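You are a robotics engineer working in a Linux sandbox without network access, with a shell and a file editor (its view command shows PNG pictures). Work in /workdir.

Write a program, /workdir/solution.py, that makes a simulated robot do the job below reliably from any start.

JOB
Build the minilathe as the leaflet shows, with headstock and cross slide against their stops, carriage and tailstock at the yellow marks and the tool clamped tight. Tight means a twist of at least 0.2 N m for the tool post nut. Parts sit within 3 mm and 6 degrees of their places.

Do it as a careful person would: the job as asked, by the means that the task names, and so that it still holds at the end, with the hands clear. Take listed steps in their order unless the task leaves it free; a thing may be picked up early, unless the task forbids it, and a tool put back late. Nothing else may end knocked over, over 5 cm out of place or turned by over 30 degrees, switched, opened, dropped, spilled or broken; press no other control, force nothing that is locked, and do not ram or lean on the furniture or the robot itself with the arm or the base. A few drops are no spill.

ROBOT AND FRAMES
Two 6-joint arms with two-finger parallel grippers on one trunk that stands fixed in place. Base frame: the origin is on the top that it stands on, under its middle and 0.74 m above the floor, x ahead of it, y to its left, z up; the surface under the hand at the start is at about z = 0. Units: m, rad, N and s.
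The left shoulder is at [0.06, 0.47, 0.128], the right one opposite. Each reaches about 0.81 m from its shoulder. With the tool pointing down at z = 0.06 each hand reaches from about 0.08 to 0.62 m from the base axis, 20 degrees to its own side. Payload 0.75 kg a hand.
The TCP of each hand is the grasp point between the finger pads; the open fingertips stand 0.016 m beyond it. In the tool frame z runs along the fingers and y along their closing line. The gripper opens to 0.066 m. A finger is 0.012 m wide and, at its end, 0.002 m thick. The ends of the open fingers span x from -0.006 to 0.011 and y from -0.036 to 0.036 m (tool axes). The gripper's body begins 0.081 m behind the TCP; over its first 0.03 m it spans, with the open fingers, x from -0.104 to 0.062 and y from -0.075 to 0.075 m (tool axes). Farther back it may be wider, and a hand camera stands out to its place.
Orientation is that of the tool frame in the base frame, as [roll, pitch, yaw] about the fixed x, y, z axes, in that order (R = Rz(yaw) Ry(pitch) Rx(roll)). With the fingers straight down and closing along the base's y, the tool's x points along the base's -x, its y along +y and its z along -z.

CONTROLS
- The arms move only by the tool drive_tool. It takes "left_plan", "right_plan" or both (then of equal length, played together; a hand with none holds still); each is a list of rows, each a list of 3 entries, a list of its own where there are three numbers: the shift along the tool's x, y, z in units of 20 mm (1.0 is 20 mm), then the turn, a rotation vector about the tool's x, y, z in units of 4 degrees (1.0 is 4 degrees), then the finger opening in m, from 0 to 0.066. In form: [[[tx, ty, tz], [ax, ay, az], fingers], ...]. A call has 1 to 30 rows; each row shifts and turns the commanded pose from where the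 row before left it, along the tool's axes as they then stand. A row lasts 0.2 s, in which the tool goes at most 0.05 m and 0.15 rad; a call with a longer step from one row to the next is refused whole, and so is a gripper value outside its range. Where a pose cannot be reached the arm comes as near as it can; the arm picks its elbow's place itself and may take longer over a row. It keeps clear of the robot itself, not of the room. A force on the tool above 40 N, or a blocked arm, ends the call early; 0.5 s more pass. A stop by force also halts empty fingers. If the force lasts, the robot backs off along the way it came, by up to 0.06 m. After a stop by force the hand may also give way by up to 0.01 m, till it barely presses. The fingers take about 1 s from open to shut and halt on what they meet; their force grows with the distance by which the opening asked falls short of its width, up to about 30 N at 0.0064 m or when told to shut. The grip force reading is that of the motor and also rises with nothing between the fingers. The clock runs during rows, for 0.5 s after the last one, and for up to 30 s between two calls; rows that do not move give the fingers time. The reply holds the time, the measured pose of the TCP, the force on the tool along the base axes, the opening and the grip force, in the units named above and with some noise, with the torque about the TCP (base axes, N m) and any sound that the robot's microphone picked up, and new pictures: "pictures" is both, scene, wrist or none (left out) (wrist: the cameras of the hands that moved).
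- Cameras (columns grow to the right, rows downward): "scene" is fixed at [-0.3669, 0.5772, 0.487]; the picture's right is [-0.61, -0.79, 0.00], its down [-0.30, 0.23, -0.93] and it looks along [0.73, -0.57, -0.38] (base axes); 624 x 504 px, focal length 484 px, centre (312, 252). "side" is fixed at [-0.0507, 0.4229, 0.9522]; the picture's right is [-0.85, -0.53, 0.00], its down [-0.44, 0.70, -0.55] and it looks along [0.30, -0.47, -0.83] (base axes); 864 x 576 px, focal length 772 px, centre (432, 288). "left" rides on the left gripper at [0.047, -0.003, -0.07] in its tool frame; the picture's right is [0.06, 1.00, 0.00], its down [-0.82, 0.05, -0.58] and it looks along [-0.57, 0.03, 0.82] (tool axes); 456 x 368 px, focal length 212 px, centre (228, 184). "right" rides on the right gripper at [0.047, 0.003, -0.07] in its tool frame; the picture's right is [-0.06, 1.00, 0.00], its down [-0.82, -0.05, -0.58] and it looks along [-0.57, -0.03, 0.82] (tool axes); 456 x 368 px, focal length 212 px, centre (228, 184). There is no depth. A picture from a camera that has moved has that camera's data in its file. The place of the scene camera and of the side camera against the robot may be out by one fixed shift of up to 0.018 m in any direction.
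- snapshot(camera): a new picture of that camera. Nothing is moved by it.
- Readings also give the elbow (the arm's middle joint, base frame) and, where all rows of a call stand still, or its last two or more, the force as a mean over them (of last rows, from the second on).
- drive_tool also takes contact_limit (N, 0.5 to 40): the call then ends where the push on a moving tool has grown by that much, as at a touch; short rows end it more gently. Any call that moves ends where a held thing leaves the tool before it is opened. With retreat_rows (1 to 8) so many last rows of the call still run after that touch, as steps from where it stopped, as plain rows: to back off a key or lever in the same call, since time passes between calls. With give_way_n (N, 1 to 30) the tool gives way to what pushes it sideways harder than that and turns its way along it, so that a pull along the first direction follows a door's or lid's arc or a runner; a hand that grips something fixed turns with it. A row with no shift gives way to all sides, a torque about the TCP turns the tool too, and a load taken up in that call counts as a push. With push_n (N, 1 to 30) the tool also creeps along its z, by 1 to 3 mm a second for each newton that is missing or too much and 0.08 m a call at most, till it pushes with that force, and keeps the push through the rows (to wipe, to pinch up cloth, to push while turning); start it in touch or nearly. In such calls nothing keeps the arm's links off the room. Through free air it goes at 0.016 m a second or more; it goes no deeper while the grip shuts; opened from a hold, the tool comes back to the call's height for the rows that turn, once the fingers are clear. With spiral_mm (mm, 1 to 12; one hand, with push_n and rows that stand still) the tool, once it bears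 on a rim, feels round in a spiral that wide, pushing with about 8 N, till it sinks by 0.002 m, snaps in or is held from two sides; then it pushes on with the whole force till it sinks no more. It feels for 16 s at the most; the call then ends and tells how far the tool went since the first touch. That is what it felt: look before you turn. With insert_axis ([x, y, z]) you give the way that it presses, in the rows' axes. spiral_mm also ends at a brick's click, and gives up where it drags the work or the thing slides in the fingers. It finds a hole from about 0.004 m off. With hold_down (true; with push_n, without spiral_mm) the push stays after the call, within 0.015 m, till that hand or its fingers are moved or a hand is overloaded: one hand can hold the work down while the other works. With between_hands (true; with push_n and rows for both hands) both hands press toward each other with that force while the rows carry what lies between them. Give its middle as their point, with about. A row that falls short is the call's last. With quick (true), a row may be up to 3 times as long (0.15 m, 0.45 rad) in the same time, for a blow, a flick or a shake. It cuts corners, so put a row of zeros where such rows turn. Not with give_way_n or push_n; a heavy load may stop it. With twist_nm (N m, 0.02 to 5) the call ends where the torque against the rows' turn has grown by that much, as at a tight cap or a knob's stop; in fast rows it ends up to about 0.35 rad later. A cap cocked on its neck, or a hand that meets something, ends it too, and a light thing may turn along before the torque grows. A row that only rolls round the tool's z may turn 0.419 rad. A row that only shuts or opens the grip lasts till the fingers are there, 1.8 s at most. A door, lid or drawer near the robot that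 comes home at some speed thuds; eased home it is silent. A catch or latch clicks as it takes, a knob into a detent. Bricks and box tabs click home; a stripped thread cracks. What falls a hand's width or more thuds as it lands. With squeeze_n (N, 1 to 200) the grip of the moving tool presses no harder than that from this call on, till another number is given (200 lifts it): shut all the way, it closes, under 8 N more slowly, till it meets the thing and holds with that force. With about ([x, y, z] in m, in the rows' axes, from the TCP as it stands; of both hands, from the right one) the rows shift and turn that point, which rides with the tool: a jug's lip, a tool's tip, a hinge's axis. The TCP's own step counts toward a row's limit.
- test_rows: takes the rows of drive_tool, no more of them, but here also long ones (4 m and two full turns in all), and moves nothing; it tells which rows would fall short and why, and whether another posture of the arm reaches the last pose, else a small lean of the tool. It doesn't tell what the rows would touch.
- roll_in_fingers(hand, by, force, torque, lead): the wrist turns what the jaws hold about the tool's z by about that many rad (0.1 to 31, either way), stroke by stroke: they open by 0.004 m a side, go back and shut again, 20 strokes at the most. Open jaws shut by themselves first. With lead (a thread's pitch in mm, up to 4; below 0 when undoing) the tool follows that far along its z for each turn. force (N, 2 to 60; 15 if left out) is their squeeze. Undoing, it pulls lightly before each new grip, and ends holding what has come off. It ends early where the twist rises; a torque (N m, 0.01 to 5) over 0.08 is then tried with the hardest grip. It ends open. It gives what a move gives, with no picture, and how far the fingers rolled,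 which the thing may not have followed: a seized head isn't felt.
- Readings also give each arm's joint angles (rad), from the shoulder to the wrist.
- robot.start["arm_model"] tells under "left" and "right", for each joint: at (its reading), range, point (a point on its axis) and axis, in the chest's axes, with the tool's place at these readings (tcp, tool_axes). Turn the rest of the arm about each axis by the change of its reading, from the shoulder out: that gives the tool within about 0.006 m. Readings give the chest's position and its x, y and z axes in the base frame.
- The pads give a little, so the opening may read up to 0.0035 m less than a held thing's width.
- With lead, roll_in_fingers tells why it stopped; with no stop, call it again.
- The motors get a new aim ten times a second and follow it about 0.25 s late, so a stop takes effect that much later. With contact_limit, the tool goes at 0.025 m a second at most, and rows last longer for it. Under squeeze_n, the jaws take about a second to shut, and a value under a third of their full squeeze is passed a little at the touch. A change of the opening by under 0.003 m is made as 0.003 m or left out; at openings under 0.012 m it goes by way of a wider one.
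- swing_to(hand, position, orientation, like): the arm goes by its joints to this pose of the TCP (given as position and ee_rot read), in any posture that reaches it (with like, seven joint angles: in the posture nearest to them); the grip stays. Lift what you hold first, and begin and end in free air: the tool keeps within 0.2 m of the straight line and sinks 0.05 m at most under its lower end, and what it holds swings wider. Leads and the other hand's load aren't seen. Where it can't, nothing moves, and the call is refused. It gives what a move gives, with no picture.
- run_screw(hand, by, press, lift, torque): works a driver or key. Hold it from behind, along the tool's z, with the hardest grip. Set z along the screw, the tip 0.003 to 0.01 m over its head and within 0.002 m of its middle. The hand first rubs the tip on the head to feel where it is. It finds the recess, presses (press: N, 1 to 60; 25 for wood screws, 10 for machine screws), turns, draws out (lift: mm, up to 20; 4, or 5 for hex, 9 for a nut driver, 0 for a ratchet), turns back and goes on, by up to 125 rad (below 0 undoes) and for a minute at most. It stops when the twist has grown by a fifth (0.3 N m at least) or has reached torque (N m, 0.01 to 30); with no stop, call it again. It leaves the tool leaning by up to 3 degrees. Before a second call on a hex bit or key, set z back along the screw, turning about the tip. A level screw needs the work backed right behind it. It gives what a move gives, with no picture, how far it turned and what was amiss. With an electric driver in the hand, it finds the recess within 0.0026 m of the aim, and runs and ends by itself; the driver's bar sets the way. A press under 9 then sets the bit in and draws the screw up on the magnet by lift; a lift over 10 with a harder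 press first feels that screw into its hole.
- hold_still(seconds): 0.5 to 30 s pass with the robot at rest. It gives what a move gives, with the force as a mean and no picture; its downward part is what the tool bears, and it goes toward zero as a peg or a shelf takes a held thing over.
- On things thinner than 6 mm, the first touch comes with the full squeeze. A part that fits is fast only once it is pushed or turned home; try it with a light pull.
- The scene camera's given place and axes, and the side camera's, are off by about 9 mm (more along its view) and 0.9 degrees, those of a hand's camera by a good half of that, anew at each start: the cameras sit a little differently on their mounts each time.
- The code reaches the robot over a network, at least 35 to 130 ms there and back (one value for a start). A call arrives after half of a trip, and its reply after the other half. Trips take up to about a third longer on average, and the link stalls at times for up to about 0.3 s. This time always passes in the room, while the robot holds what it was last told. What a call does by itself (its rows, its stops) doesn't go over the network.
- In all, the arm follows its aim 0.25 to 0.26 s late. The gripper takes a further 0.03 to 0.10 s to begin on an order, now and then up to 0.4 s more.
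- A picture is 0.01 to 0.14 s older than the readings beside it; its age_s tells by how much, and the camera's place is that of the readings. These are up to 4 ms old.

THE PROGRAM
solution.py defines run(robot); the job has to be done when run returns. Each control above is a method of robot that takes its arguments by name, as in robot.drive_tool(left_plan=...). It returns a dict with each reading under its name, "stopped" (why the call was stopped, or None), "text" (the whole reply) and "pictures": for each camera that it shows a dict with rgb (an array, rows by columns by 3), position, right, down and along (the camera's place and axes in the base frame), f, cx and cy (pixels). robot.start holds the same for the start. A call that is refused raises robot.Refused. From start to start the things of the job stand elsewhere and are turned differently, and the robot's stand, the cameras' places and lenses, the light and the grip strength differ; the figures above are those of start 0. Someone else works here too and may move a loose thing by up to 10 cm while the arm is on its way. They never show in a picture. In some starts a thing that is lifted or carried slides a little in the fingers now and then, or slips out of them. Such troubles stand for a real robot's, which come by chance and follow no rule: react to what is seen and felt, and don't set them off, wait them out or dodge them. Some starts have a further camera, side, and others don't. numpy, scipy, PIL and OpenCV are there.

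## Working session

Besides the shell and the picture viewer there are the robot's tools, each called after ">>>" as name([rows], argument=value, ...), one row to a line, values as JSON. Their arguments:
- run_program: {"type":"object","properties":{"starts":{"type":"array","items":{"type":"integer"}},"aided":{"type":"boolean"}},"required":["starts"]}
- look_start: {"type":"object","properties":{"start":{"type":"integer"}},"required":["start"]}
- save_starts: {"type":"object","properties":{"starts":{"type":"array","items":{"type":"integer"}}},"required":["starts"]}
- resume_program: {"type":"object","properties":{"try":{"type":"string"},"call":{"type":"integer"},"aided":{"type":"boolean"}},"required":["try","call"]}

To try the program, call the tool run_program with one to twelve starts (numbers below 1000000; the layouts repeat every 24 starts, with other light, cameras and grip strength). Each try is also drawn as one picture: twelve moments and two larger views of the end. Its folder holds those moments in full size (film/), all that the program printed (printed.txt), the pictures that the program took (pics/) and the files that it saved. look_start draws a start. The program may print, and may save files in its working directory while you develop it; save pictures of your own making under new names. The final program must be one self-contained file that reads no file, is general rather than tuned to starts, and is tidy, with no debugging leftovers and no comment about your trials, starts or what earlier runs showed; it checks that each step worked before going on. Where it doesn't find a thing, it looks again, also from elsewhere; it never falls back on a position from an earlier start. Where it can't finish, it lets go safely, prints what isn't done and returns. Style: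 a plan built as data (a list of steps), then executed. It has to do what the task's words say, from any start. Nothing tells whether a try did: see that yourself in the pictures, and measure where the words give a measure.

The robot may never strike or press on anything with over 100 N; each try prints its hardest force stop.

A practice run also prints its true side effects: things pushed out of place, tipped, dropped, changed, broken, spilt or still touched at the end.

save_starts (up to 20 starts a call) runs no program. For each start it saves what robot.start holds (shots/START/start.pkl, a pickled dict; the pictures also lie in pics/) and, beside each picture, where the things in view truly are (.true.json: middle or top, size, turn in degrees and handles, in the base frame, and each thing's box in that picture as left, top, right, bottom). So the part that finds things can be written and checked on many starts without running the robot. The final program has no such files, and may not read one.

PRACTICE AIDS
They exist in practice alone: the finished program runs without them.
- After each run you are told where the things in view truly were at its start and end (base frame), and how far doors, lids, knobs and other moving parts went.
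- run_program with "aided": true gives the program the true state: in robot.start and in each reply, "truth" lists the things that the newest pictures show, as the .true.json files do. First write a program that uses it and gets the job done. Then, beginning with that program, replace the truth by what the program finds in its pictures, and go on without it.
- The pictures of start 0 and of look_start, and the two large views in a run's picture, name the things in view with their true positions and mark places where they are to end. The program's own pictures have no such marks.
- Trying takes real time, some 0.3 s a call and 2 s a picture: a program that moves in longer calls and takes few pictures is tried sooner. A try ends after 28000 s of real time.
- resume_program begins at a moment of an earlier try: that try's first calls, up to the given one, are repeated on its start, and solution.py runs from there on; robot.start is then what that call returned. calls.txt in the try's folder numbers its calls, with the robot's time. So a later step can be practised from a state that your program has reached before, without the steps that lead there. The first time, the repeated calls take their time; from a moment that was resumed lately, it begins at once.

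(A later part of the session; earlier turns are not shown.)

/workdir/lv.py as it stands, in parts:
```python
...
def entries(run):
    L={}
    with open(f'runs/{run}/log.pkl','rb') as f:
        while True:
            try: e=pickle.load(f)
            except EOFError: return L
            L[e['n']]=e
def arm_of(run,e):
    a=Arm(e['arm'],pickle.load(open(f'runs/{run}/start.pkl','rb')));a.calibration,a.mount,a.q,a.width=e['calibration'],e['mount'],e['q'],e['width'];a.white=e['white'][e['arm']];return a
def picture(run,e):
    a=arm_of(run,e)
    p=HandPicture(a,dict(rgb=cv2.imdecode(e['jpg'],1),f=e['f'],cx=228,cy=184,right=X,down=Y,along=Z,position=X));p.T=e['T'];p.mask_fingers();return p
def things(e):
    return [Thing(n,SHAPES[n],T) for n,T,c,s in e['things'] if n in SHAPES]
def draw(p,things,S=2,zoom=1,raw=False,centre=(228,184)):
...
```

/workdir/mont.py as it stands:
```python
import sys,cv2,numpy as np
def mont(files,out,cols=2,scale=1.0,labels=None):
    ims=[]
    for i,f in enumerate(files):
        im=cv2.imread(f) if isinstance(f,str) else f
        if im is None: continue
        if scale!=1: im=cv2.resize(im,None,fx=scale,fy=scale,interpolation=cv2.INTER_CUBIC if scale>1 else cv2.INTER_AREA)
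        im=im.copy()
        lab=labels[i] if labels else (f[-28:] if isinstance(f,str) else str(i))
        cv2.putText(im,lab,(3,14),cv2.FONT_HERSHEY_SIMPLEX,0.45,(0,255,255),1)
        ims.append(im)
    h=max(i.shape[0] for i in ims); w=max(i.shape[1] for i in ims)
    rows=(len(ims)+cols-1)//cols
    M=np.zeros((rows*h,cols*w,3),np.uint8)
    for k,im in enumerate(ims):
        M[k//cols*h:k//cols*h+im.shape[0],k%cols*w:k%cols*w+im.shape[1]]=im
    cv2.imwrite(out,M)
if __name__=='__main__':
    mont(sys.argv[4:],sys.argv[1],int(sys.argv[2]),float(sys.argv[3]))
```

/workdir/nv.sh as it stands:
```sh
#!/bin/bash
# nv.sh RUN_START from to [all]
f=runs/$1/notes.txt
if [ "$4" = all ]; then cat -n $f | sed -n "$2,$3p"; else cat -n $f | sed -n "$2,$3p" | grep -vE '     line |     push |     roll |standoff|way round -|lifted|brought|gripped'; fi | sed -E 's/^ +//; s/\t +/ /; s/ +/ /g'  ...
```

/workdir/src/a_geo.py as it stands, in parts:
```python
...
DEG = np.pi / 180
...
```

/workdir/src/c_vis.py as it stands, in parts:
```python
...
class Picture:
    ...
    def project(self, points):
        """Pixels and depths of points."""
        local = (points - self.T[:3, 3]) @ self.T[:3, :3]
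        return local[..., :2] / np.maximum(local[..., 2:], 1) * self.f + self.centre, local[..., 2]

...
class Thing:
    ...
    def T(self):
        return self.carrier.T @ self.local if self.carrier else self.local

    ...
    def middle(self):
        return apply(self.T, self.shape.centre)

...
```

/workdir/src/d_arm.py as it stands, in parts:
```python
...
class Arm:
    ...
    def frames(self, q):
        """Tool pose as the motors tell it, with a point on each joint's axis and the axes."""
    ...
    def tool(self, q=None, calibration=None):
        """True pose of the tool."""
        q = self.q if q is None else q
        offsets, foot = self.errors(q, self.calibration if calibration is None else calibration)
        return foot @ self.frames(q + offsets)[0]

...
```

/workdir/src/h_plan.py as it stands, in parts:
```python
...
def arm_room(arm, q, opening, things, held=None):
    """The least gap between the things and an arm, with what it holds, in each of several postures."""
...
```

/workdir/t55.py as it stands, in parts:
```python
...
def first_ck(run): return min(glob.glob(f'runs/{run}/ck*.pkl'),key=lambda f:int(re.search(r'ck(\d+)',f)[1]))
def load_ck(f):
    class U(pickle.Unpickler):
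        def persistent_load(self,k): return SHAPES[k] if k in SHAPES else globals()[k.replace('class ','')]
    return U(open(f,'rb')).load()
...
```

View /workdir/v/a.png

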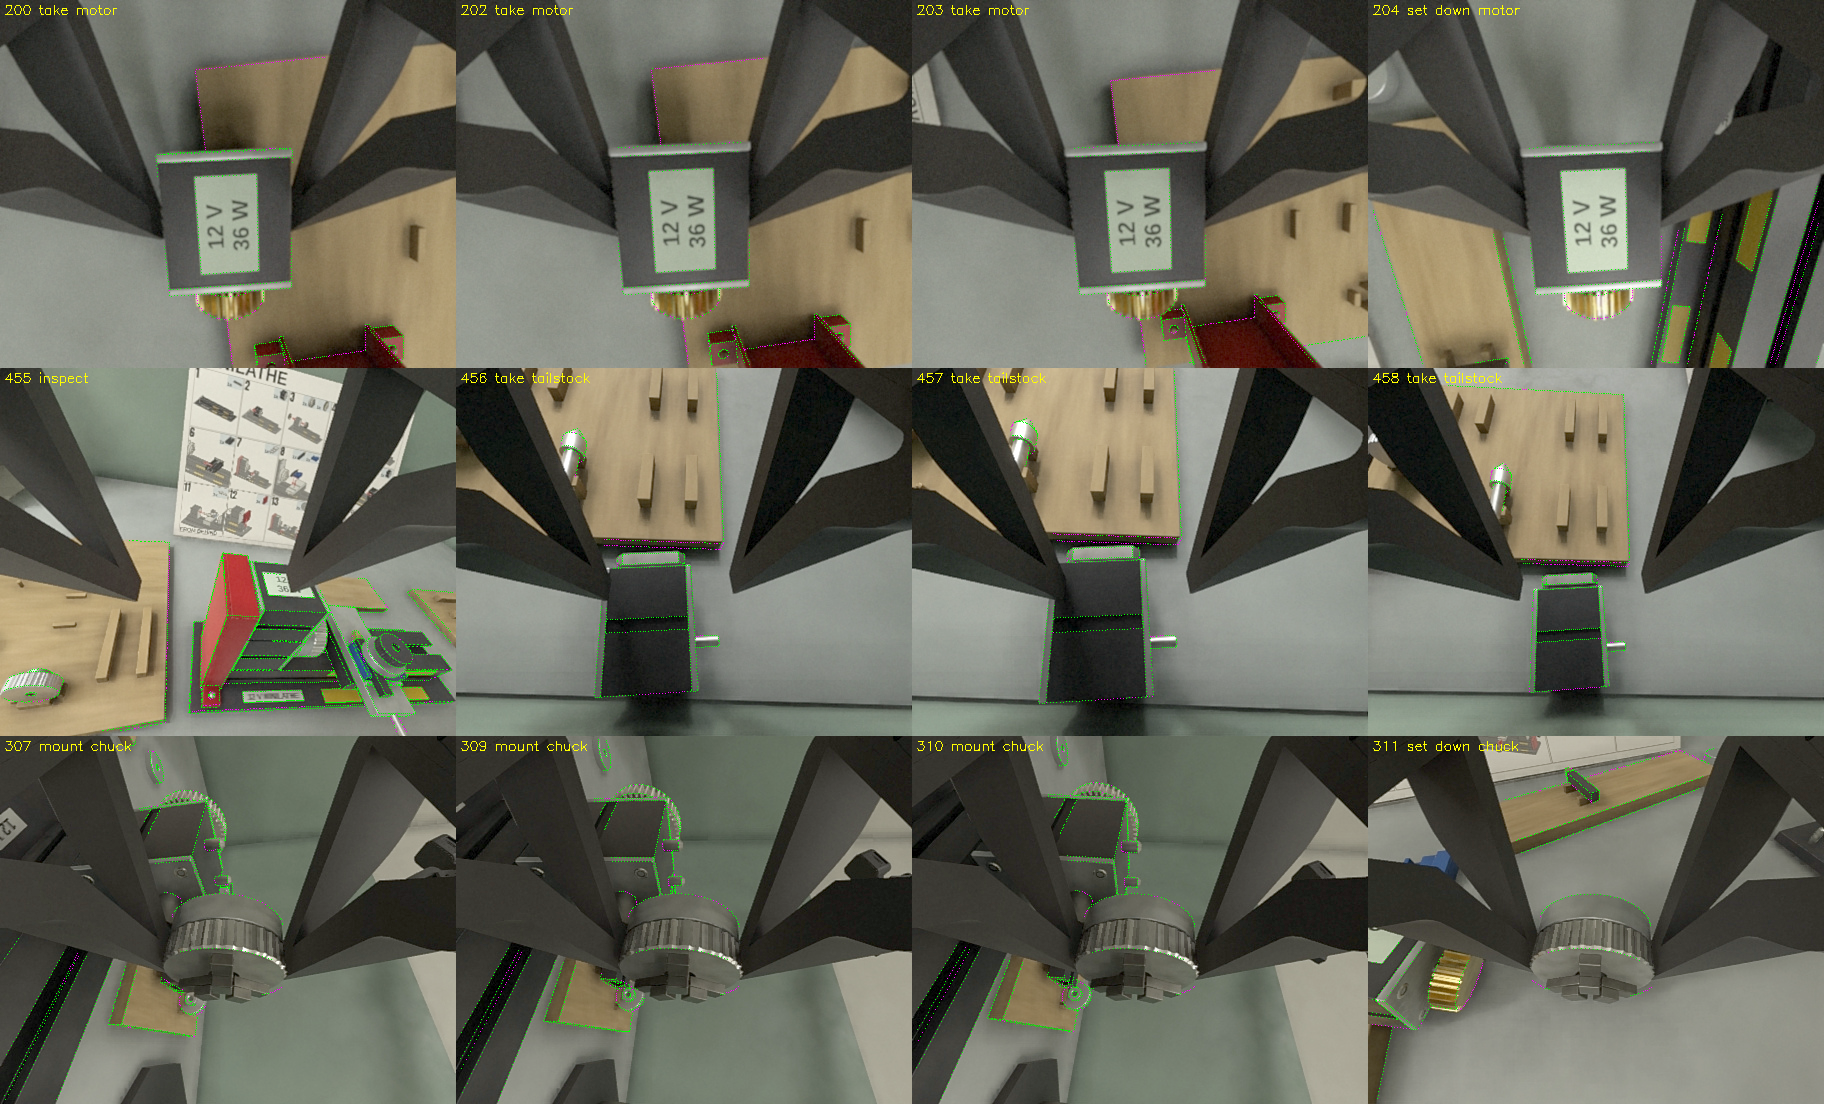

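```bash
cd /workdir && cat > t71.py <<'E'
# what is near the arm at picture n: t71.py RUN n
from t55 import *
def near(run,n):
    L=entries(run); e=L[n-1]; a=arm_of(run,e); q=e['q']
    W=load_ck(first_ck(run))['world']
    th=things(e)+[t for t in W.things if t.name in('room','robot')]
    held=[nm for nm,T,c,s in e['things'] if c in('left','right')]
    print(run,n,e['arm'],'q',q/DEG,'aim-q',(e['aim']-q)/DEG,'force',e['force'],'tcp',a.tool()[:3,3],'z',a.tool()[:3,2],'x',a.tool()[:3,0])
    _,j,_=a.frames(q); print('   elbow',j[2],'wrist',j[3], 'room',[t.T[:2,3] for t in th if t.name=='room'])
    print('   ',[(t.name,round(float(arm_room(a,q[None],e['width'],[t])[0]),1)) for t in th if t.name not in held and arm_room(a,q[None],e['width'],[t])[0]<29])
for a in sys.argv[1:]:
    r,n=a.split(':'); near(r,int(n))
E
OMP_NUM_THREADS=1 python3 t71.py 030_start30:203 030_start45:456 030_start45:457 030_start28:299 030_start28:304 030_start28:310; sed -n 254,262p runs/030_start30/calls.txt | cut -c1-400; grep -n STOP runs/030_start30/notes.txt | head -3 | cut -c1-500
```

```text
030_start30 203 right q [ 56.65  54.46  44.94  29.23  46.17 132.82] aim-q [ 0.08 -3.55 -0.67  0.62 -0.56 -0.29] force [1.7, 2.5, -9.5] tcp [381.92 149.39  64.1 ] z [ 0.02  0.7  -0.71] x [0.04 0.71 0.7 ]
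   elbow [ 213.34 -237.18  253.73] wrist [376.06  10.05 204.72] room [array([ 694., -640.])]
    []
030_start45 456 right q [ -18.83    2.6   119.97  -17.48   51.35 -104.4 ] aim-q [-0.72 -1.84  1.28  0.1   0.13 -0.11] force [7.2, -1.9, 0.4] tcp [ 375.11 -632.33   69.86] z [ 0.03 -0.27 -0.96] x [ 0.07 -0.96  0.27]
   elbow [ 129.17 -493.59  424.89] wrist [ 368.46 -575.19  263.4 ] room [array([ 648., -698.])]
    [('tailstock', 8.9), ('room', 18.4)]
030_start45 457 right q [ -18.93    4.06  120.11  -17.49   50.24 -104.4 ] aim-q [-1.75  0.05  2.08  0.06 -1.41  0.04] force [-3.7, 7.6, 28.6] tcp [ 376.3  -632.78   60.79] z [ 0.03 -0.26 -0.97] x [ 0.08 -0.96  0.26]
   elbow [ 136.29 -496.16  422.93] wrist [ 371.06 -576.68  254.41] room [array([ 648., -698.])]
    [('tailstock', 0.3), ('room', 17.4)]
030_start28 299 left q [-73.6   56.82  38.33 -33.11  31.31 -49.51] aim-q [ 0.01 -1.4   0.54 -1.96 -1.07  1.91] force [-5.1, 14.6, -0.5] tcp [ 215.94 -261.77  115.97] z [-0.05 -0.86 -0.5 ] x [-1.    0.06  0.01]
   elbow [140.02 197.96 242.52] wrist [224.4  -88.66 215.57] room [array([ 736., -644.])]
    [('headstock', 7.8)]
030_start28 304 left q [-73.26  54.57  51.54 -81.83  18.79   0.27] aim-q [ 0.53  2.11  2.37  0.12  0.71 -0.84] force [1.6, -5.0, 21.3] tcp [ 215.43 -264.73  112.58] z [-0.05 -0.95 -0.29] x [-1.    0.06 -0.02]
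   elbow [140.27 202.97 253.6 ] wrist [223.31 -73.04 170.4 ] room [array([ 736., -644.])]
    [('headstock', 5.1)]
030_start28 310 left q [ -71.99   58.49   56.39 -133.49   33.19   50.1 ] aim-q [ 0.77  2.28  1.21 -0.17 -0.65  0.24] force [-6.8, 19.5, 22.6] tcp [ 217.52 -261.81  110.63] z [-0.09 -1.    0.01] x [-1.    0.09 -0.  ]
   elbow [148.59 197.26 234.21] wrist [232.72 -61.56 107.98] room [array([ 736., -644.])]
    [('bed', 18.3), ('headstock', 0.4)]
254 897.3 s drive_tool
255 898.9 s drive_tool
256 901.1 s drive_tool
257 902.0 s drive_tool
258 904.2 s drive_tool
259 905.0 s drive_tool
260 907.2 s drive_tool
261 908.0 s drive_tool
262 911.6 s drive_tool
130:   901 c256 p203 STOP stopped in row 4 (right hand): the force on the tool passed its limit at 40 N (the readings are from after the stop); the commanded pose is now the measured one ]] stops so far: 1, the hardest at 40 N stopped in row 4 (right hand): the force on the tool passed its limit at 40 N (the readings are from after the stop); the commanded pose is now the measured one
134:   904 c258 p203 STOP stopped in row 4 (right hand): the force on the tool passed its limit at 40 N (the readings are from after the stop); the commanded pose is now the measured one ]] stops so far: 2, the hardest at 40 N stopped in row 4 (right hand): the force on the tool passed its limit at 40 N (the readings are from after the stop); the commanded pose is now the measured one
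138:   907 c260 p203 STOP stopped in row 4 (right hand): the force on the tool passed its limit at 40 N (the readings are from after the stop); the commanded pose is now the measured one ]] stops so far: 3, the hardest at 40 N stopped in row 4 (right hand): the force on the tool passed its limit at 40 N (the readings are from after the stop); the commanded pose is now the measured one
```

```bash
cd /workdir && ls runs/030_start30/ runs/030_start30/film | head -50 | tr '\n' ' '; cat > t72.py <<'E'
from t55 import *
for c in (257,259,261,263,265,267,269,271):
    S=load_ck(f'runs/030_start30/ck{c}.pkl'); a=S['arms'][0]; W=S['world']
    held=[t for t in W.things if t.carrier is a][0]
    th=[t for t in W.things if t is not held]
    print(c,a.q/DEG,a.tool()[:3,3],a.tool()[:3,2],S['last']['force'],[(t.name,round(float(arm_room(a,a.q[None],44,[t],held)[0]),1)) for t in th if arm_room(a,a.q[None],44,[t],held)[0]<29])
print(S['arms'][1].q/DEG,S['arms'][1].tool()[:3,3])
for t in W.things: print(t.name,t.middle.round(),end='; ')
E
OMP_NUM_THREADS=1 python3 t72.py; python3 - <<'E'
import sys; sys.path.insert(0,'/workdir')
import os; os.chdir('/workdir')
from lv import *
L=entries('030_start45')
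for n in (50,54,440,455,456,457,458):
    print(n,[T[:3,3] for nm,T,c,s in L[n-1]['things'] if nm=='tailstock'],[t['centre'] for t in L[n-1]['truth'] or [] if t['name']=='tailstock'])
E
```

```text
runs/030_start30/: calls.txt ck100.pkl ck133.pkl ck154.pkl ck182.pkl ck200.pkl ck216.pkl ck242.pkl ck245.pkl ck257.pkl ck259.pkl ck261.pkl ck263.pkl ck265.pkl ck267.pkl ck269.pkl ck271.pkl film film.png log.pkl notes.txt pics printed.txt solution.py start.pkl  runs/030_start30/film: 00_0s.png 01_26s.png 02_59s.png 03_89s.png 04_122s.png 05_191s.png 06_328s.png 07_406s.png 08_508s.png 09_634s.png 10_793s.png 11_965s.png 257 [ 56.96  52.95  46.86  27.26  51.45 125.42] [365.8  134.96  57.71] [-0.04  0.64 -0.77] [-3.6, -4.7, -2.4] [('robot', 28.4), ('robot', 28.4), ('robot', 28.4), ('leaflet', 28.4), ('bed', 28.4), ('left tray', 16.6), ('guard', 28.4), ('gear', 28.4), ('chuck', 28.4), ('wheel', 28.4), ('right tray', 28.4), ('centre', 28.4), ('wheel', 28.4), ('back tray', 28.4), ('tool', 28.4), ('room', 28.4), ('carriage', 28.4), ('slide', 28.4), ('post', 28.4), ('ring', 28.4), ('nut', 28.4), ('tailstock', 28.4), ('stop', 28.4), ('headstock', 28.4)]
259 [ 57.09  52.88  47.02  26.87  53.55 121.43] [359.63 130.48  53.96] [-0.06  0.61 -0.79] [3.2, 4.3, -1.6] [('robot', 23.3), ('robot', 23.3), ('robot', 23.3), ('leaflet', 23.3), ('bed', 23.3), ('left tray', 11.5), ('guard', 23.3), ('gear', 23.3), ('chuck', 23.3), ('wheel', 23.3), ('right tray', 23.3), ('centre', 23.3), ('wheel', 23.3), ('back tray', 23.3), ('tool', 23.3), ('room', 23.3), ('carriage', 23.3), ('slide', 23.3), ('post', 23.3), ('ring', 23.3), ('nut', 23.3), ('tailstock', 23.3), ('stop', 23.3), ('headstock', 23.3)]
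261 [ 57.28  52.63  47.72  26.3   55.2  118.33] [353.4  125.35  49.24] [-0.09  0.59 -0.81] [-4.7, -6.1, -2.7] [('robot', 17.5), ('robot', 17.5), ('robot', 17.5), ('leaflet', 17.5), ('bed', 17.5), ('left tray', 5.7), ('guard', 17.5), ('gear', 17.5), ('chuck', 17.5), ('wheel', 17.5), ('right tray', 17.5), ('centre', 17.5), ('wheel', 17.5), ('back tray', 17.5), ('tool', 17.5), ('room', 17.5), ('carriage', 17.5), ('slide', 17.5), ('post', 17.5), ('ring', 17.5), ('nut', 17.5), ('tailstock', 17.5), ('stop', 17.5), ('headstock', 17.5)]
263 [ 57.26  52.46  47.62  26.7   55.18 118.34] [353.21 126.38  52.42] [-0.09  0.59 -0.8 ] [-1.4, -0.8, -2.6] [('robot', 20.9), ('robot', 20.9), ('robot', 20.9), ('leaflet', 20.9), ('bed', 20.9), ('left tray', 9.1), ('guard', 20.9), ('gear', 20.9), ('chuck', 20.9), ('wheel', 20.9), ('right tray', 20.9), ('centre', 20.9), ('wheel', 20.9), ('back tray', 20.9), ('tool', 20.9), ('room', 20.9), ('carriage', 20.9), ('slide', 20.9), ('post', 20.9), ('ring', 20.9), ('nut', 20.9), ('tailstock', 20.9), ('stop', 20.9), ('headstock', 20.9)]
265 [ 57.24  52.29  47.92  26.87  54.92 117.98] [353.27 126.36  52.93] [-0.09  0.6  -0.8 ] [-0.8, -0.2, -1.8] [('robot', 21.5), ('robot', 21.5), ('robot', 21.5), ('leaflet', 21.5), ('bed', 21.5), ('left tray', 9.7), ('guard', 21.5), ('gear', 21.5), ('chuck', 21.5), ('wheel', 21.5), ('right tray', 21.5), ('centre', 21.5), ('wheel', 21.5), ('back tray', 21.5), ('tool', 21.5), ('room', 21.5), ('carriage', 21.5), ('slide', 21.5), ('post', 21.5), ('ring', 21.5), ('nut', 21.5), ('tailstock', 21.5), ('stop', 21.5), ('headstock', 21.5)]
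267 [ 57.22  52.12  47.92  27.08  54.95 117.69] [353.1  126.68  55.12] [-0.09  0.6  -0.8 ] [-2.4, -1.6, -1.7] [('robot', 23.7), ('robot', 23.7), ('robot', 23.7), ('leaflet', 23.7), ('bed', 23.7), ('left tray', 11.9), ('guard', 23.7), ('gear', 23.7), ('chuck', 23.7), ('wheel', 23.7), ('right tray', 23.7), ('centre', 23.7), ('wheel', 23.7), ('back tray', 23.7), ('tool', 23.7), ('room', 23.7), ('carriage', 23.7), ('slide', 23.7), ('post', 23.7), ('ring', 23.7), ('nut', 23.7), ('tailstock', 23.7), ('stop', 23.7), ('headstock', 23.7)]
269 [ 55.89  51.84  48.23  27.26  56.85 115.8 ] [361.23 115.5   54.03] [-0.1   0.58 -0.81] [-2.6, -3.5, -1.8] [('robot', 22.3), ('robot', 22.3), ('robot', 22.3), ('leaflet', 22.3), ('bed', 22.3), ('left tray', 10.5), ('guard', 22.3), ('gear', 22.3), ('chuck', 22.3), ('wheel', 22.3), ('right tray', 22.3), ('centre', 22.3), ('wheel', 22.3), ('back tray', 22.3), ('tool', 22.3), ('room', 22.3), ('carriage', 22.3), ('slide', 22.3), ('post', 22.3), ('ring', 22.3), ('nut', 22.3), ('tailstock', 22.3), ('stop', 22.3), ('headstock', 22.3)]
271 [ 51.48  50.82  46.79  27.11  65.32 107.11] [387.26  78.64  65.66] [-0.14  0.53 -0.84] [3.2, 3.7, -0.4] [('left tray', 20.7)]
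[ -0.21 -10.32  91.56  -0.13  98.38  -0.01] [356.23 474.16 278.96]
robot [-118.    0.  450.]; robot [  14. -470.   75.]; robot [ 14. 470.  75.]; leaflet [596. -90. 143.]; bed [ 230. -164.   27.]; left tray [268. 186.  12.]; guard [329. 249.  77.]; gear [ 193. -291.   82.]; chuck [ 214. -221.   82.]; wheel [183. 184.  30.]; right tray [ 294. -451.   13.]; centre [ 306. -495.   28.]; wheel [ 215. -464.   31.]; back tray [ 429. -119.    9.]; tool [428. -91.  23.]; room [174. 180. 450.]; motor [384.  89.  57.]; carriage [ 253. -399.   29.]; slide [226.  56.  26.]; post [356. -17.   6.]; ring [ 448. -275.    4.]; nut [ 455. -340.    6.]; tailstock [ 459. -556.   32.]; stop [ 354. -590.   19.]; headstock [ 203. -259.   71.]; 50 [array([ 363.37, -627.39,   21.57])] [[0.375, -0.645, 0.023]]
54 [array([ 363.37, -627.39,   21.57])] [[0.375, -0.645, 0.023]]
440 [array([ 363.74, -628.49,   23.19])] [[0.375, -0.645, 0.023]]
455 [array([ 363.75, -628.49,   23.19])] [[0.375, -0.645, 0.023]]
456 [array([ 363.19, -628.04,   22.11])] [[0.375, -0.645, 0.023]]
457 [array([ 363.21, -628.05,   21.86])] [[0.375, -0.645, 0.023]]
458 [array([ 363.25, -628.08,   21.77])] [[0.375, -0.645, 0.023]]
```

View /workdir/runs/030_start30/film.png

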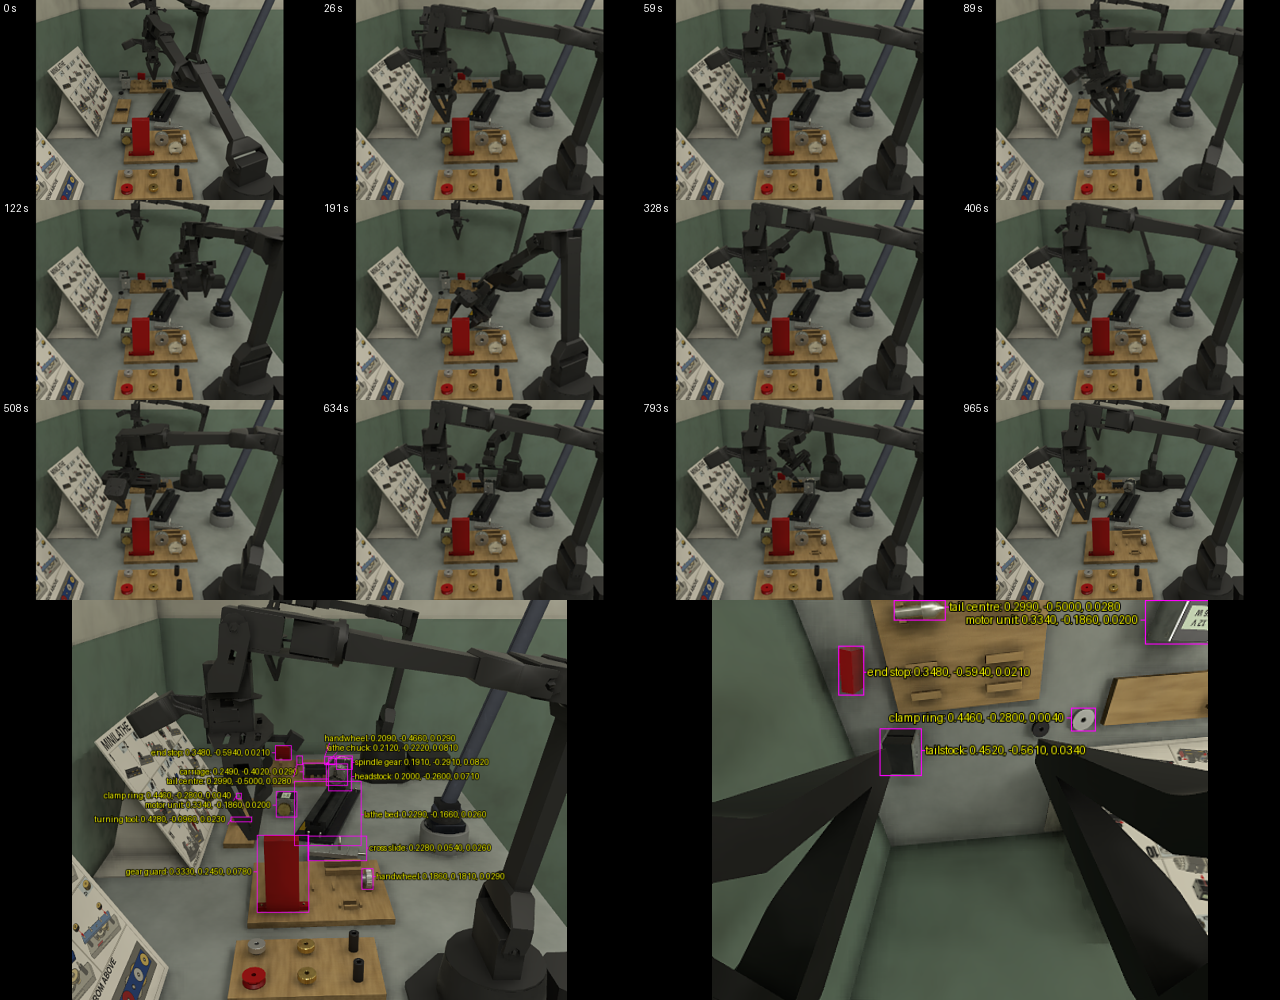

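```bash
cd /workdir && OMP_NUM_THREADS=1 python3 - <<'E'
from lv import *
L=entries('030_start45')
for n in list(range(452,464))+[474,475]:
    e=L[n-1];print(n,e['tag'][:12],e['arm'][0],(e['q']/DEG).round(),(e['aim']-e['q'])/DEG,e['trim']/DEG,e['force'])
e=L[455];p=picture('030_start45',e)
im=draw(p,things(e),2)[::-1,::-1].copy()
for y in (-698,-680):
  u=p.project(np.array([(x,y,0) for x in range(250,500,5)]))[0]
  for a in u: cv2.circle(im,tuple((a*2).astype(int).tolist()),2,(0,0,255) if y==-698 else (255,0,0),-1)
cv2.imwrite('v/a.png',im[::-1,::-1])
E
W=200 ./nv.sh 030_start43 228 238 all;  W=170 ./nv.sh 030_start33 330 395 all
```

```text
452 mount headst r [ 58.  15.  92.   9.  61. -37.] [ 0.14 -2.   -0.9  -0.2   0.43  0.87] [-0.22  0.37 -0.15  0.02 -0.08 -0.91] [0.4, 1.2, -5.0]
453 mount headst r [ 56.   9.  87.   9.  72. -37.] [ 0.1  -1.54 -1.38 -0.2   0.4   1.32] [-0.24  0.39 -0.09  0.1  -0.23 -0.91] [-0.8, 0.6, -4.3]
454 inspect r [  52.   27.   61.   18.   90. -159.] [-0.14 -0.58 -0.82  0.63  0.07  0.42] [-0.24  0.3   0.05  0.13 -0.28 -0.96] [-7.8, -10.6, -5.0]
455 inspect r [ 75.  43.  32. -17. 112.  68.] [-0.01  0.74 -3.44 -0.18  1.65  0.36] [-0.18  0.31  0.02  0.   -0.21 -0.88] [-2.8, -14.9, -5.8]
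456 take tailsto r [ -19.    3.  120.  -17.   51. -104.] [-0.72 -1.84  1.28  0.1   0.13 -0.11] [-0.1  -0.03  0.66 -0.01 -0.54 -0.7 ] [7.2, -1.9, 0.4]
457 take tailsto r [ -19.    4.  120.  -17.   50. -104.] [-1.75  0.05  2.08  0.06 -1.41  0.04] [ 0.07 -0.03  0.14 -0.01 -0.46 -0.55] [-3.7, 7.6, 28.6]
458 take tailsto r [ -18.   -1.  118.  -17.   56. -105.] [ 0.07 -0.68 -0.59  0.09  0.1  -0.03] [ 0.69 -0.06 -0.79 -0.01  0.25 -0.43] [-0.7, -0.7, -7.1]
459 take tailsto r [ -1.   6. 132. -57.  56. 123.] [ 0.03 -1.23 -0.73  0.03  0.28 -0.08] [ 0.44 -0.22 -0.62  0.03  0.21 -0.28] [1.4, -0.2, -4.7]
460 take tailsto r [ -3.   8. 132. -61.  53. 127.] [-0.15 -0.21 -0.2  -0.34 -0.04  0.12] [ 0.31 -0.09 -0.37 -0.06  0.11 -0.22] [-1.2, 0.4, 3.2]
461 take tailsto r [ -5.  10. 132. -63.  51. 128.] [-0.05 -0.19 -0.48 -0.34  0.04  0.02] [ 0.19  0.   -0.37 -0.03  0.12 -0.1 ] [-2.2, 1.5, 2.3]
462 take tailsto r [ -5.  11. 132. -64.  50. 128.] [ 0.04 -0.24  0.   -0.55 -0.01  0.49] [ 0.08  0.05 -0.3  -0.    0.09  0.01] [-1.1, 0.7, 2.5]
463 take tailsto r [ -6.  11. 132. -65.  50. 129.] [-0.04 -0.14  0.31 -0.62  0.06  0.29] [-0.02  0.09 -0.3   0.1   0.1  -0.11] [1.9, 0.0, 3.1]
474 set down tai r [  21.    4.  130.   32.   81. -149.] [-0.21 -0.97 -0.89  0.06  0.19  0.03] [ 0.04 -0.14  0.21  0.03  0.05  0.2 ] [-1.4, -0.3, -6.4]
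475 take tailsto r [ 59. -18. 140.   0.  58.  84.] [ 0.23  0.14  0.08 -0.04 -0.5   0.24] [ 0.05 -0.12  0.21  0.04  0.06  0.19] [0.5, 1.3, 3.2]
228 1267 c415 p339 push 1.7 -> 0.6 [-0.37 0.32 -0. ] 0.5 1 bias [-0.33 0.16 -0. ] onto [ 0.04 0.06 -0.01] 0.96/60 0.89/62
229 1272 c419 p341 released 0.1 [-0.09 0.34 -0. ] 0.2 0.95/55
230 1272 c419 p341 STEP nut
231 1272 c419 p341 plan nut right cost 8.6 screw 0 w 25 tilt 1 1
232 1286 c422 p342 standoff right [ 0.45 0.19 -0.3 0.35 -0.2 -0.25] 0.88/70
233 1286 c422 p342 way round -15.1
234 1292 c427 p346 gripped [ 0.54 0.57 0.35 -0.09 -0.29 0.11] 0.83/91 width 25.0 25.4
235 1295 c429 p348 lifted [-0.32 0.35 -0.94 0.47 0.63 -0.35] 0.93/59 trim [ 0.01 0.1 -0.1 0.06 0.08 0.11]
236	nut: there's no place for the nut
237 1298 c430 p348 STEP nut
238	nut: there's no place for the nut
330 1247 c493 p386 roll 111 lag 0.91 twist 0.06 short 1.32 walk [ 0.08 0.07 -0.27] home [ 1.92 -0.97] 0.88/41 0.99/33 24.8 []
331 1248 c494 p387 roll 127 lag 0.99 twist 0.07 short 1.13 walk [ 0.13 0.04 -0.26] home [ 1.99 -0.94] 0.85/41 1.00/30 24.8 []
332 1250 c495 p388 roll 143 lag 0.98 twist 0.03 short 1.18 walk [ 0.17 0.05 -0.23] home [ 2.17 -0.92] 0.87/44 0.99/31 24.8 []
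333 1251 c496 p389 roll 159 lag 1.07 twist 0.05 short 1.43 walk [ 0.18 0.03 -0.22] home [ 2.26 -0.39] 0.92/48 1.00/33 24.8 []
334 1253 c497 p389 stroke 0.09490982792994829
335 1262 c501 p391 gripped [ 0.18 0.78 -0.28 0.58 0.11 -0.32] 0.92/84 width 24.8 25.4
336 1263 c502 p392 steered [ 1.73 -0.13 -0.01]
337 1264 c503 p393 steered [ 1.45 -0.17 -0.01]
338 1266 c504 p394 steered [ 1.27 -0.14 -0.01]
339 1266 c504 p394 STEP nut
340 1267 c505 p395 roll -146 lag 1.2 twist -0.03 short -0.48 walk [ 0.01 -0.02 -0.01] home [ 1.29 -0.39] 0.88/50 0.99/31 24.8 []
341 1269 c506 p396 roll -130 lag 1.09 twist 0.05 short -0.13 walk [ 0.01 -0.01 0.01] home [ 0.81 -0.46] 0.84/48 0.99/30 24.8 []
342 1270 c507 p397 roll -114 lag 1.22 twist 0.08 short -0.11 walk [-0.02 -0.02 -0.14] home [ 0.69 -0.47] 0.80/49 0.99/32 24.8 []
343 1272 c508 p398 roll -98 lag 1.12 twist 0.02 short 0.49 walk [-0.03 -0.13 -0.39] home [ 0.65 -0.52] 0.74/49 0.95/32 24.8 []
344 1274 c509 p399 roll -82 lag 1.09 twist 0.05 short 0.37 walk [ 0.03 -0.01 -0.53] home [ 0.28 -0.49] 0.74/49 0.98/32 24.8 []
345 1275 c510 p400 roll -67 lag 1.39 twist 0.08 short 0.53 walk [-0.02 -0.06 -0.98] home [ 0.18 -0.83] 0.72/49 0.97/32 24.8 []
346 1277 c511 p401 roll -50 lag 1.11 twist 0.04 short 0.16 walk [-0.01 0.08 -0.95] home [-0. -0.81] 0.71/49 0.97/30 24.6 []
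347 1279 c512 p402 roll -34 lag 1.16 twist 0.05 short 0.27 walk [-0.03 0.29 -1.01] home [ 0.13 -0.9 ] 0.77/42 0.95/31 24.6 []
348 1280 c513 p403 roll -18 lag 1.1 twist 0.01 short 0.37 walk [-0.02 0.5 -0.99] home [-0.01 -1.14] 0.82/41 0.96/29 24.4 []
349 1282 c514 p404 roll -3 lag 1.32 twist 0.04 short 0.2 walk [-0.04 0.53 -0.97] home [-0.01 -1.23] 0.87/39 0.97/29 24.4 []
350 1284 c515 p405 roll 14 lag 1.13 twist 0.0 short 0.32 walk [-0.05 0.34 -1.15] home [-0.01 -1.14] 0.89/45 0.98/31 24.4 []
351 1285 c516 p406 roll 30 lag 0.9 twist 0.03 short 0.5 walk [-0.09 0.31 -0.93] home [-0.01 -1.32] 0.88/50 0.99/30 24.4 []
352 1287 c517 p407 roll 46 lag 1.08 twist 0.05 short 0.52 walk [-0.13 0.3 -1.03] home [-0.01 -1.51] 0.91/50 1.00/30 24.4 []
353 1288 c518 p408 roll 62 lag 1.11 twist 0.03 short 0.45 walk [-0.13 0.26 -1.11] home [-0.01 -1.42] 0.91/49 1.00/30 24.4 []
354 1290 c519 p409 roll 78 lag 1.31 twist 0.04 short 0.32 walk [-0.14 0.26 -1.12] home [-0.01 -1.42] 0.90/47 0.99/30 24.4 []
355 1292 c520 p410 roll 94 lag 1.18 twist 0.02 short 0.34 walk [-0.2 0.25 -1.14] home [-0.01 -1.36] 0.91/45 1.00/29 24.4 []
356 1294 c521 p411 roll 110 lag 1.19 twist 0.04 short 0.29 walk [-0.23 0.27 -1.19] home [-0.01 -1.47] 0.90/41 0.99/29 24.4 []
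357 1295 c522 p412 roll 126 lag 0.99 twist 0.03 short 0.32 walk [-0.21 0.37 -1.22] home [-0.01 -1.51] 0.89/40 1.00/27 24.4 []
358 1297 c523 p413 roll 142 lag 1.1 twist 0.05 short 0.42 walk [-0.2 0.35 -1.16] home [-0.01 -1.43] 0.90/44 0.99/29 24.4 []
359 1299 c524 p414 roll 158 lag 1.3 twist 0.05 short 0.55 walk [-0.16 0.39 -1.18] home [-0.01 -1.47] 0.91/48 1.00/29 24.4 []
360 1300 c525 p414 stroke 0.06672004595718514
361 1312 c531 p418 gripped [ 0.58 -0.42 0.59 0.15 -0.36 0.03] 0.91/84 width 24.8 25.4
362 1313 c532 p419 steered [ 0.36 -1.29 -0. ]
363 1313 c532 p419 STEP nut
364 1314 c533 p420 roll -144 lag 1.38 twist 0.08 short -0.9 walk [ 0.04 -0. 0.11] home [ 0.63 -0.82] 0.88/50 0.99/31 24.8 []
365 1316 c534 p421 roll -128 lag 1.26 twist 0.08 short -0.5 walk [-0.02 -0.08 -0.07] home [ 0.87 -0.78] 0.86/48 0.99/31 24.8 []
366 1318 c535 p422 roll -113 lag 2.38 twist 0.21 short -0.41 walk [-0.08 -0.13 -0.33] home [1.64 0.29] 0.76/48 0.98/31 24.8 []
367 1320 c536 p423 roll -108 lag 2.12 twist 0.24 short -0.59 walk [-0.15 0.05 -0.23] home [1.71 0.47] 0.70/48 0.98/30 24.8 []
368 1324 c537 p424 roll -103 lag 2.4 twist 0.24 short -0.38 walk [-0.09 0.13 -0.07] home [1.81 0.69] 0.67/50 0.98/29 24.8 []
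369 1326 c538 p425 roll -97 lag 1.21 twist 0.08 short 0.26 walk [-0.08 0.6 -0.05] home [2.08 0.22] 0.62/47 0.99/28 24.4 []
370 1327 c539 p426 roll -92 lag 1.5 twist 0.12 short 0.98 walk [-0.12 1.09 -0.53] home [3. 0.76] 0.74/49 0.99/27 24.4 []
371 1329 c540 p427 roll -76 lag 0.99 twist 0.05 short 1.62 walk [ 0.03 2.16 -0.63] home [ 3.06 -0.24] 0.65/47 0.97/24 24.0 []
372 1332 c541 p427 STOP stopped in row 7 (right hand): the held thing left the tool; the commanded pose is now the measured one sition: [-0.0001, 0.0001, 0.128] chest axe
373	nut: the right arm stopped short
374 1333 c542 p427 DROPPED nut [ 297.68 -120.39 98.52]
375 1333 c542 p427 MISSED [('nut', inf)]
376 1353 c549 p434 refit nut -24 151
377 1379 c553 p438 rough []
378 1548 c586 p466 rough []
379	nut: no nut is to be seen
380 1548 c586 p466 MISSED [('nut', inf)]
381 1568 c589 p472 refit nut 53 156
382 1568 c589 p472 STEP carriage
383 1582 c591 p474 inspected carri -2.3/0.5/1.3 
384 -> carri -2.3/0.5/1.1
385 1582 c591 p474 plan carriage right cost 9.5 mark 0 w 44 tilt 30 30
386 1598 c594 p475 standoff right [-0.71 0.89 1.14 0.28 0.37 0.12] 0.96/118
387 1598 c594 p475 way round -58.1
388 1606 c599 p479 gripped [ 0.01 0.71 -0.07 -0.14 -0. -0.02] 0.99/123 width 43.6 43.7
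389 1606 c599 p479 plan carriage right cost 3.6 mark 0 w 44 tilt 30 30
390 1607 c600 p480 push -1.6 -> -1.0 [ 0.13 -0. 0.42] 0.5 0 bias [ 0.05 -0. 0.41] onto [-0.02 -0.03 -0. ] 0.99/115 0.80/336
391 1609 c601 p481 push -1.0 -> -0.1 [ 0.03 -0. -0.03] 0.5 0 bias [ 0.04 -0. 0.23] onto [-0.01 -0.1 -0. ] 0.99/120 0.77/309
392 1615 c605 p483 released 0.1 [ 0.24 -0. -0.08] 0.9 0.96/116
393 1615 c605 p483 STEP slide
394 1627 c609 p485 inspected slide 1.5/0.3/0.4 
395 -> slide 1.5/0.3/0.6
```

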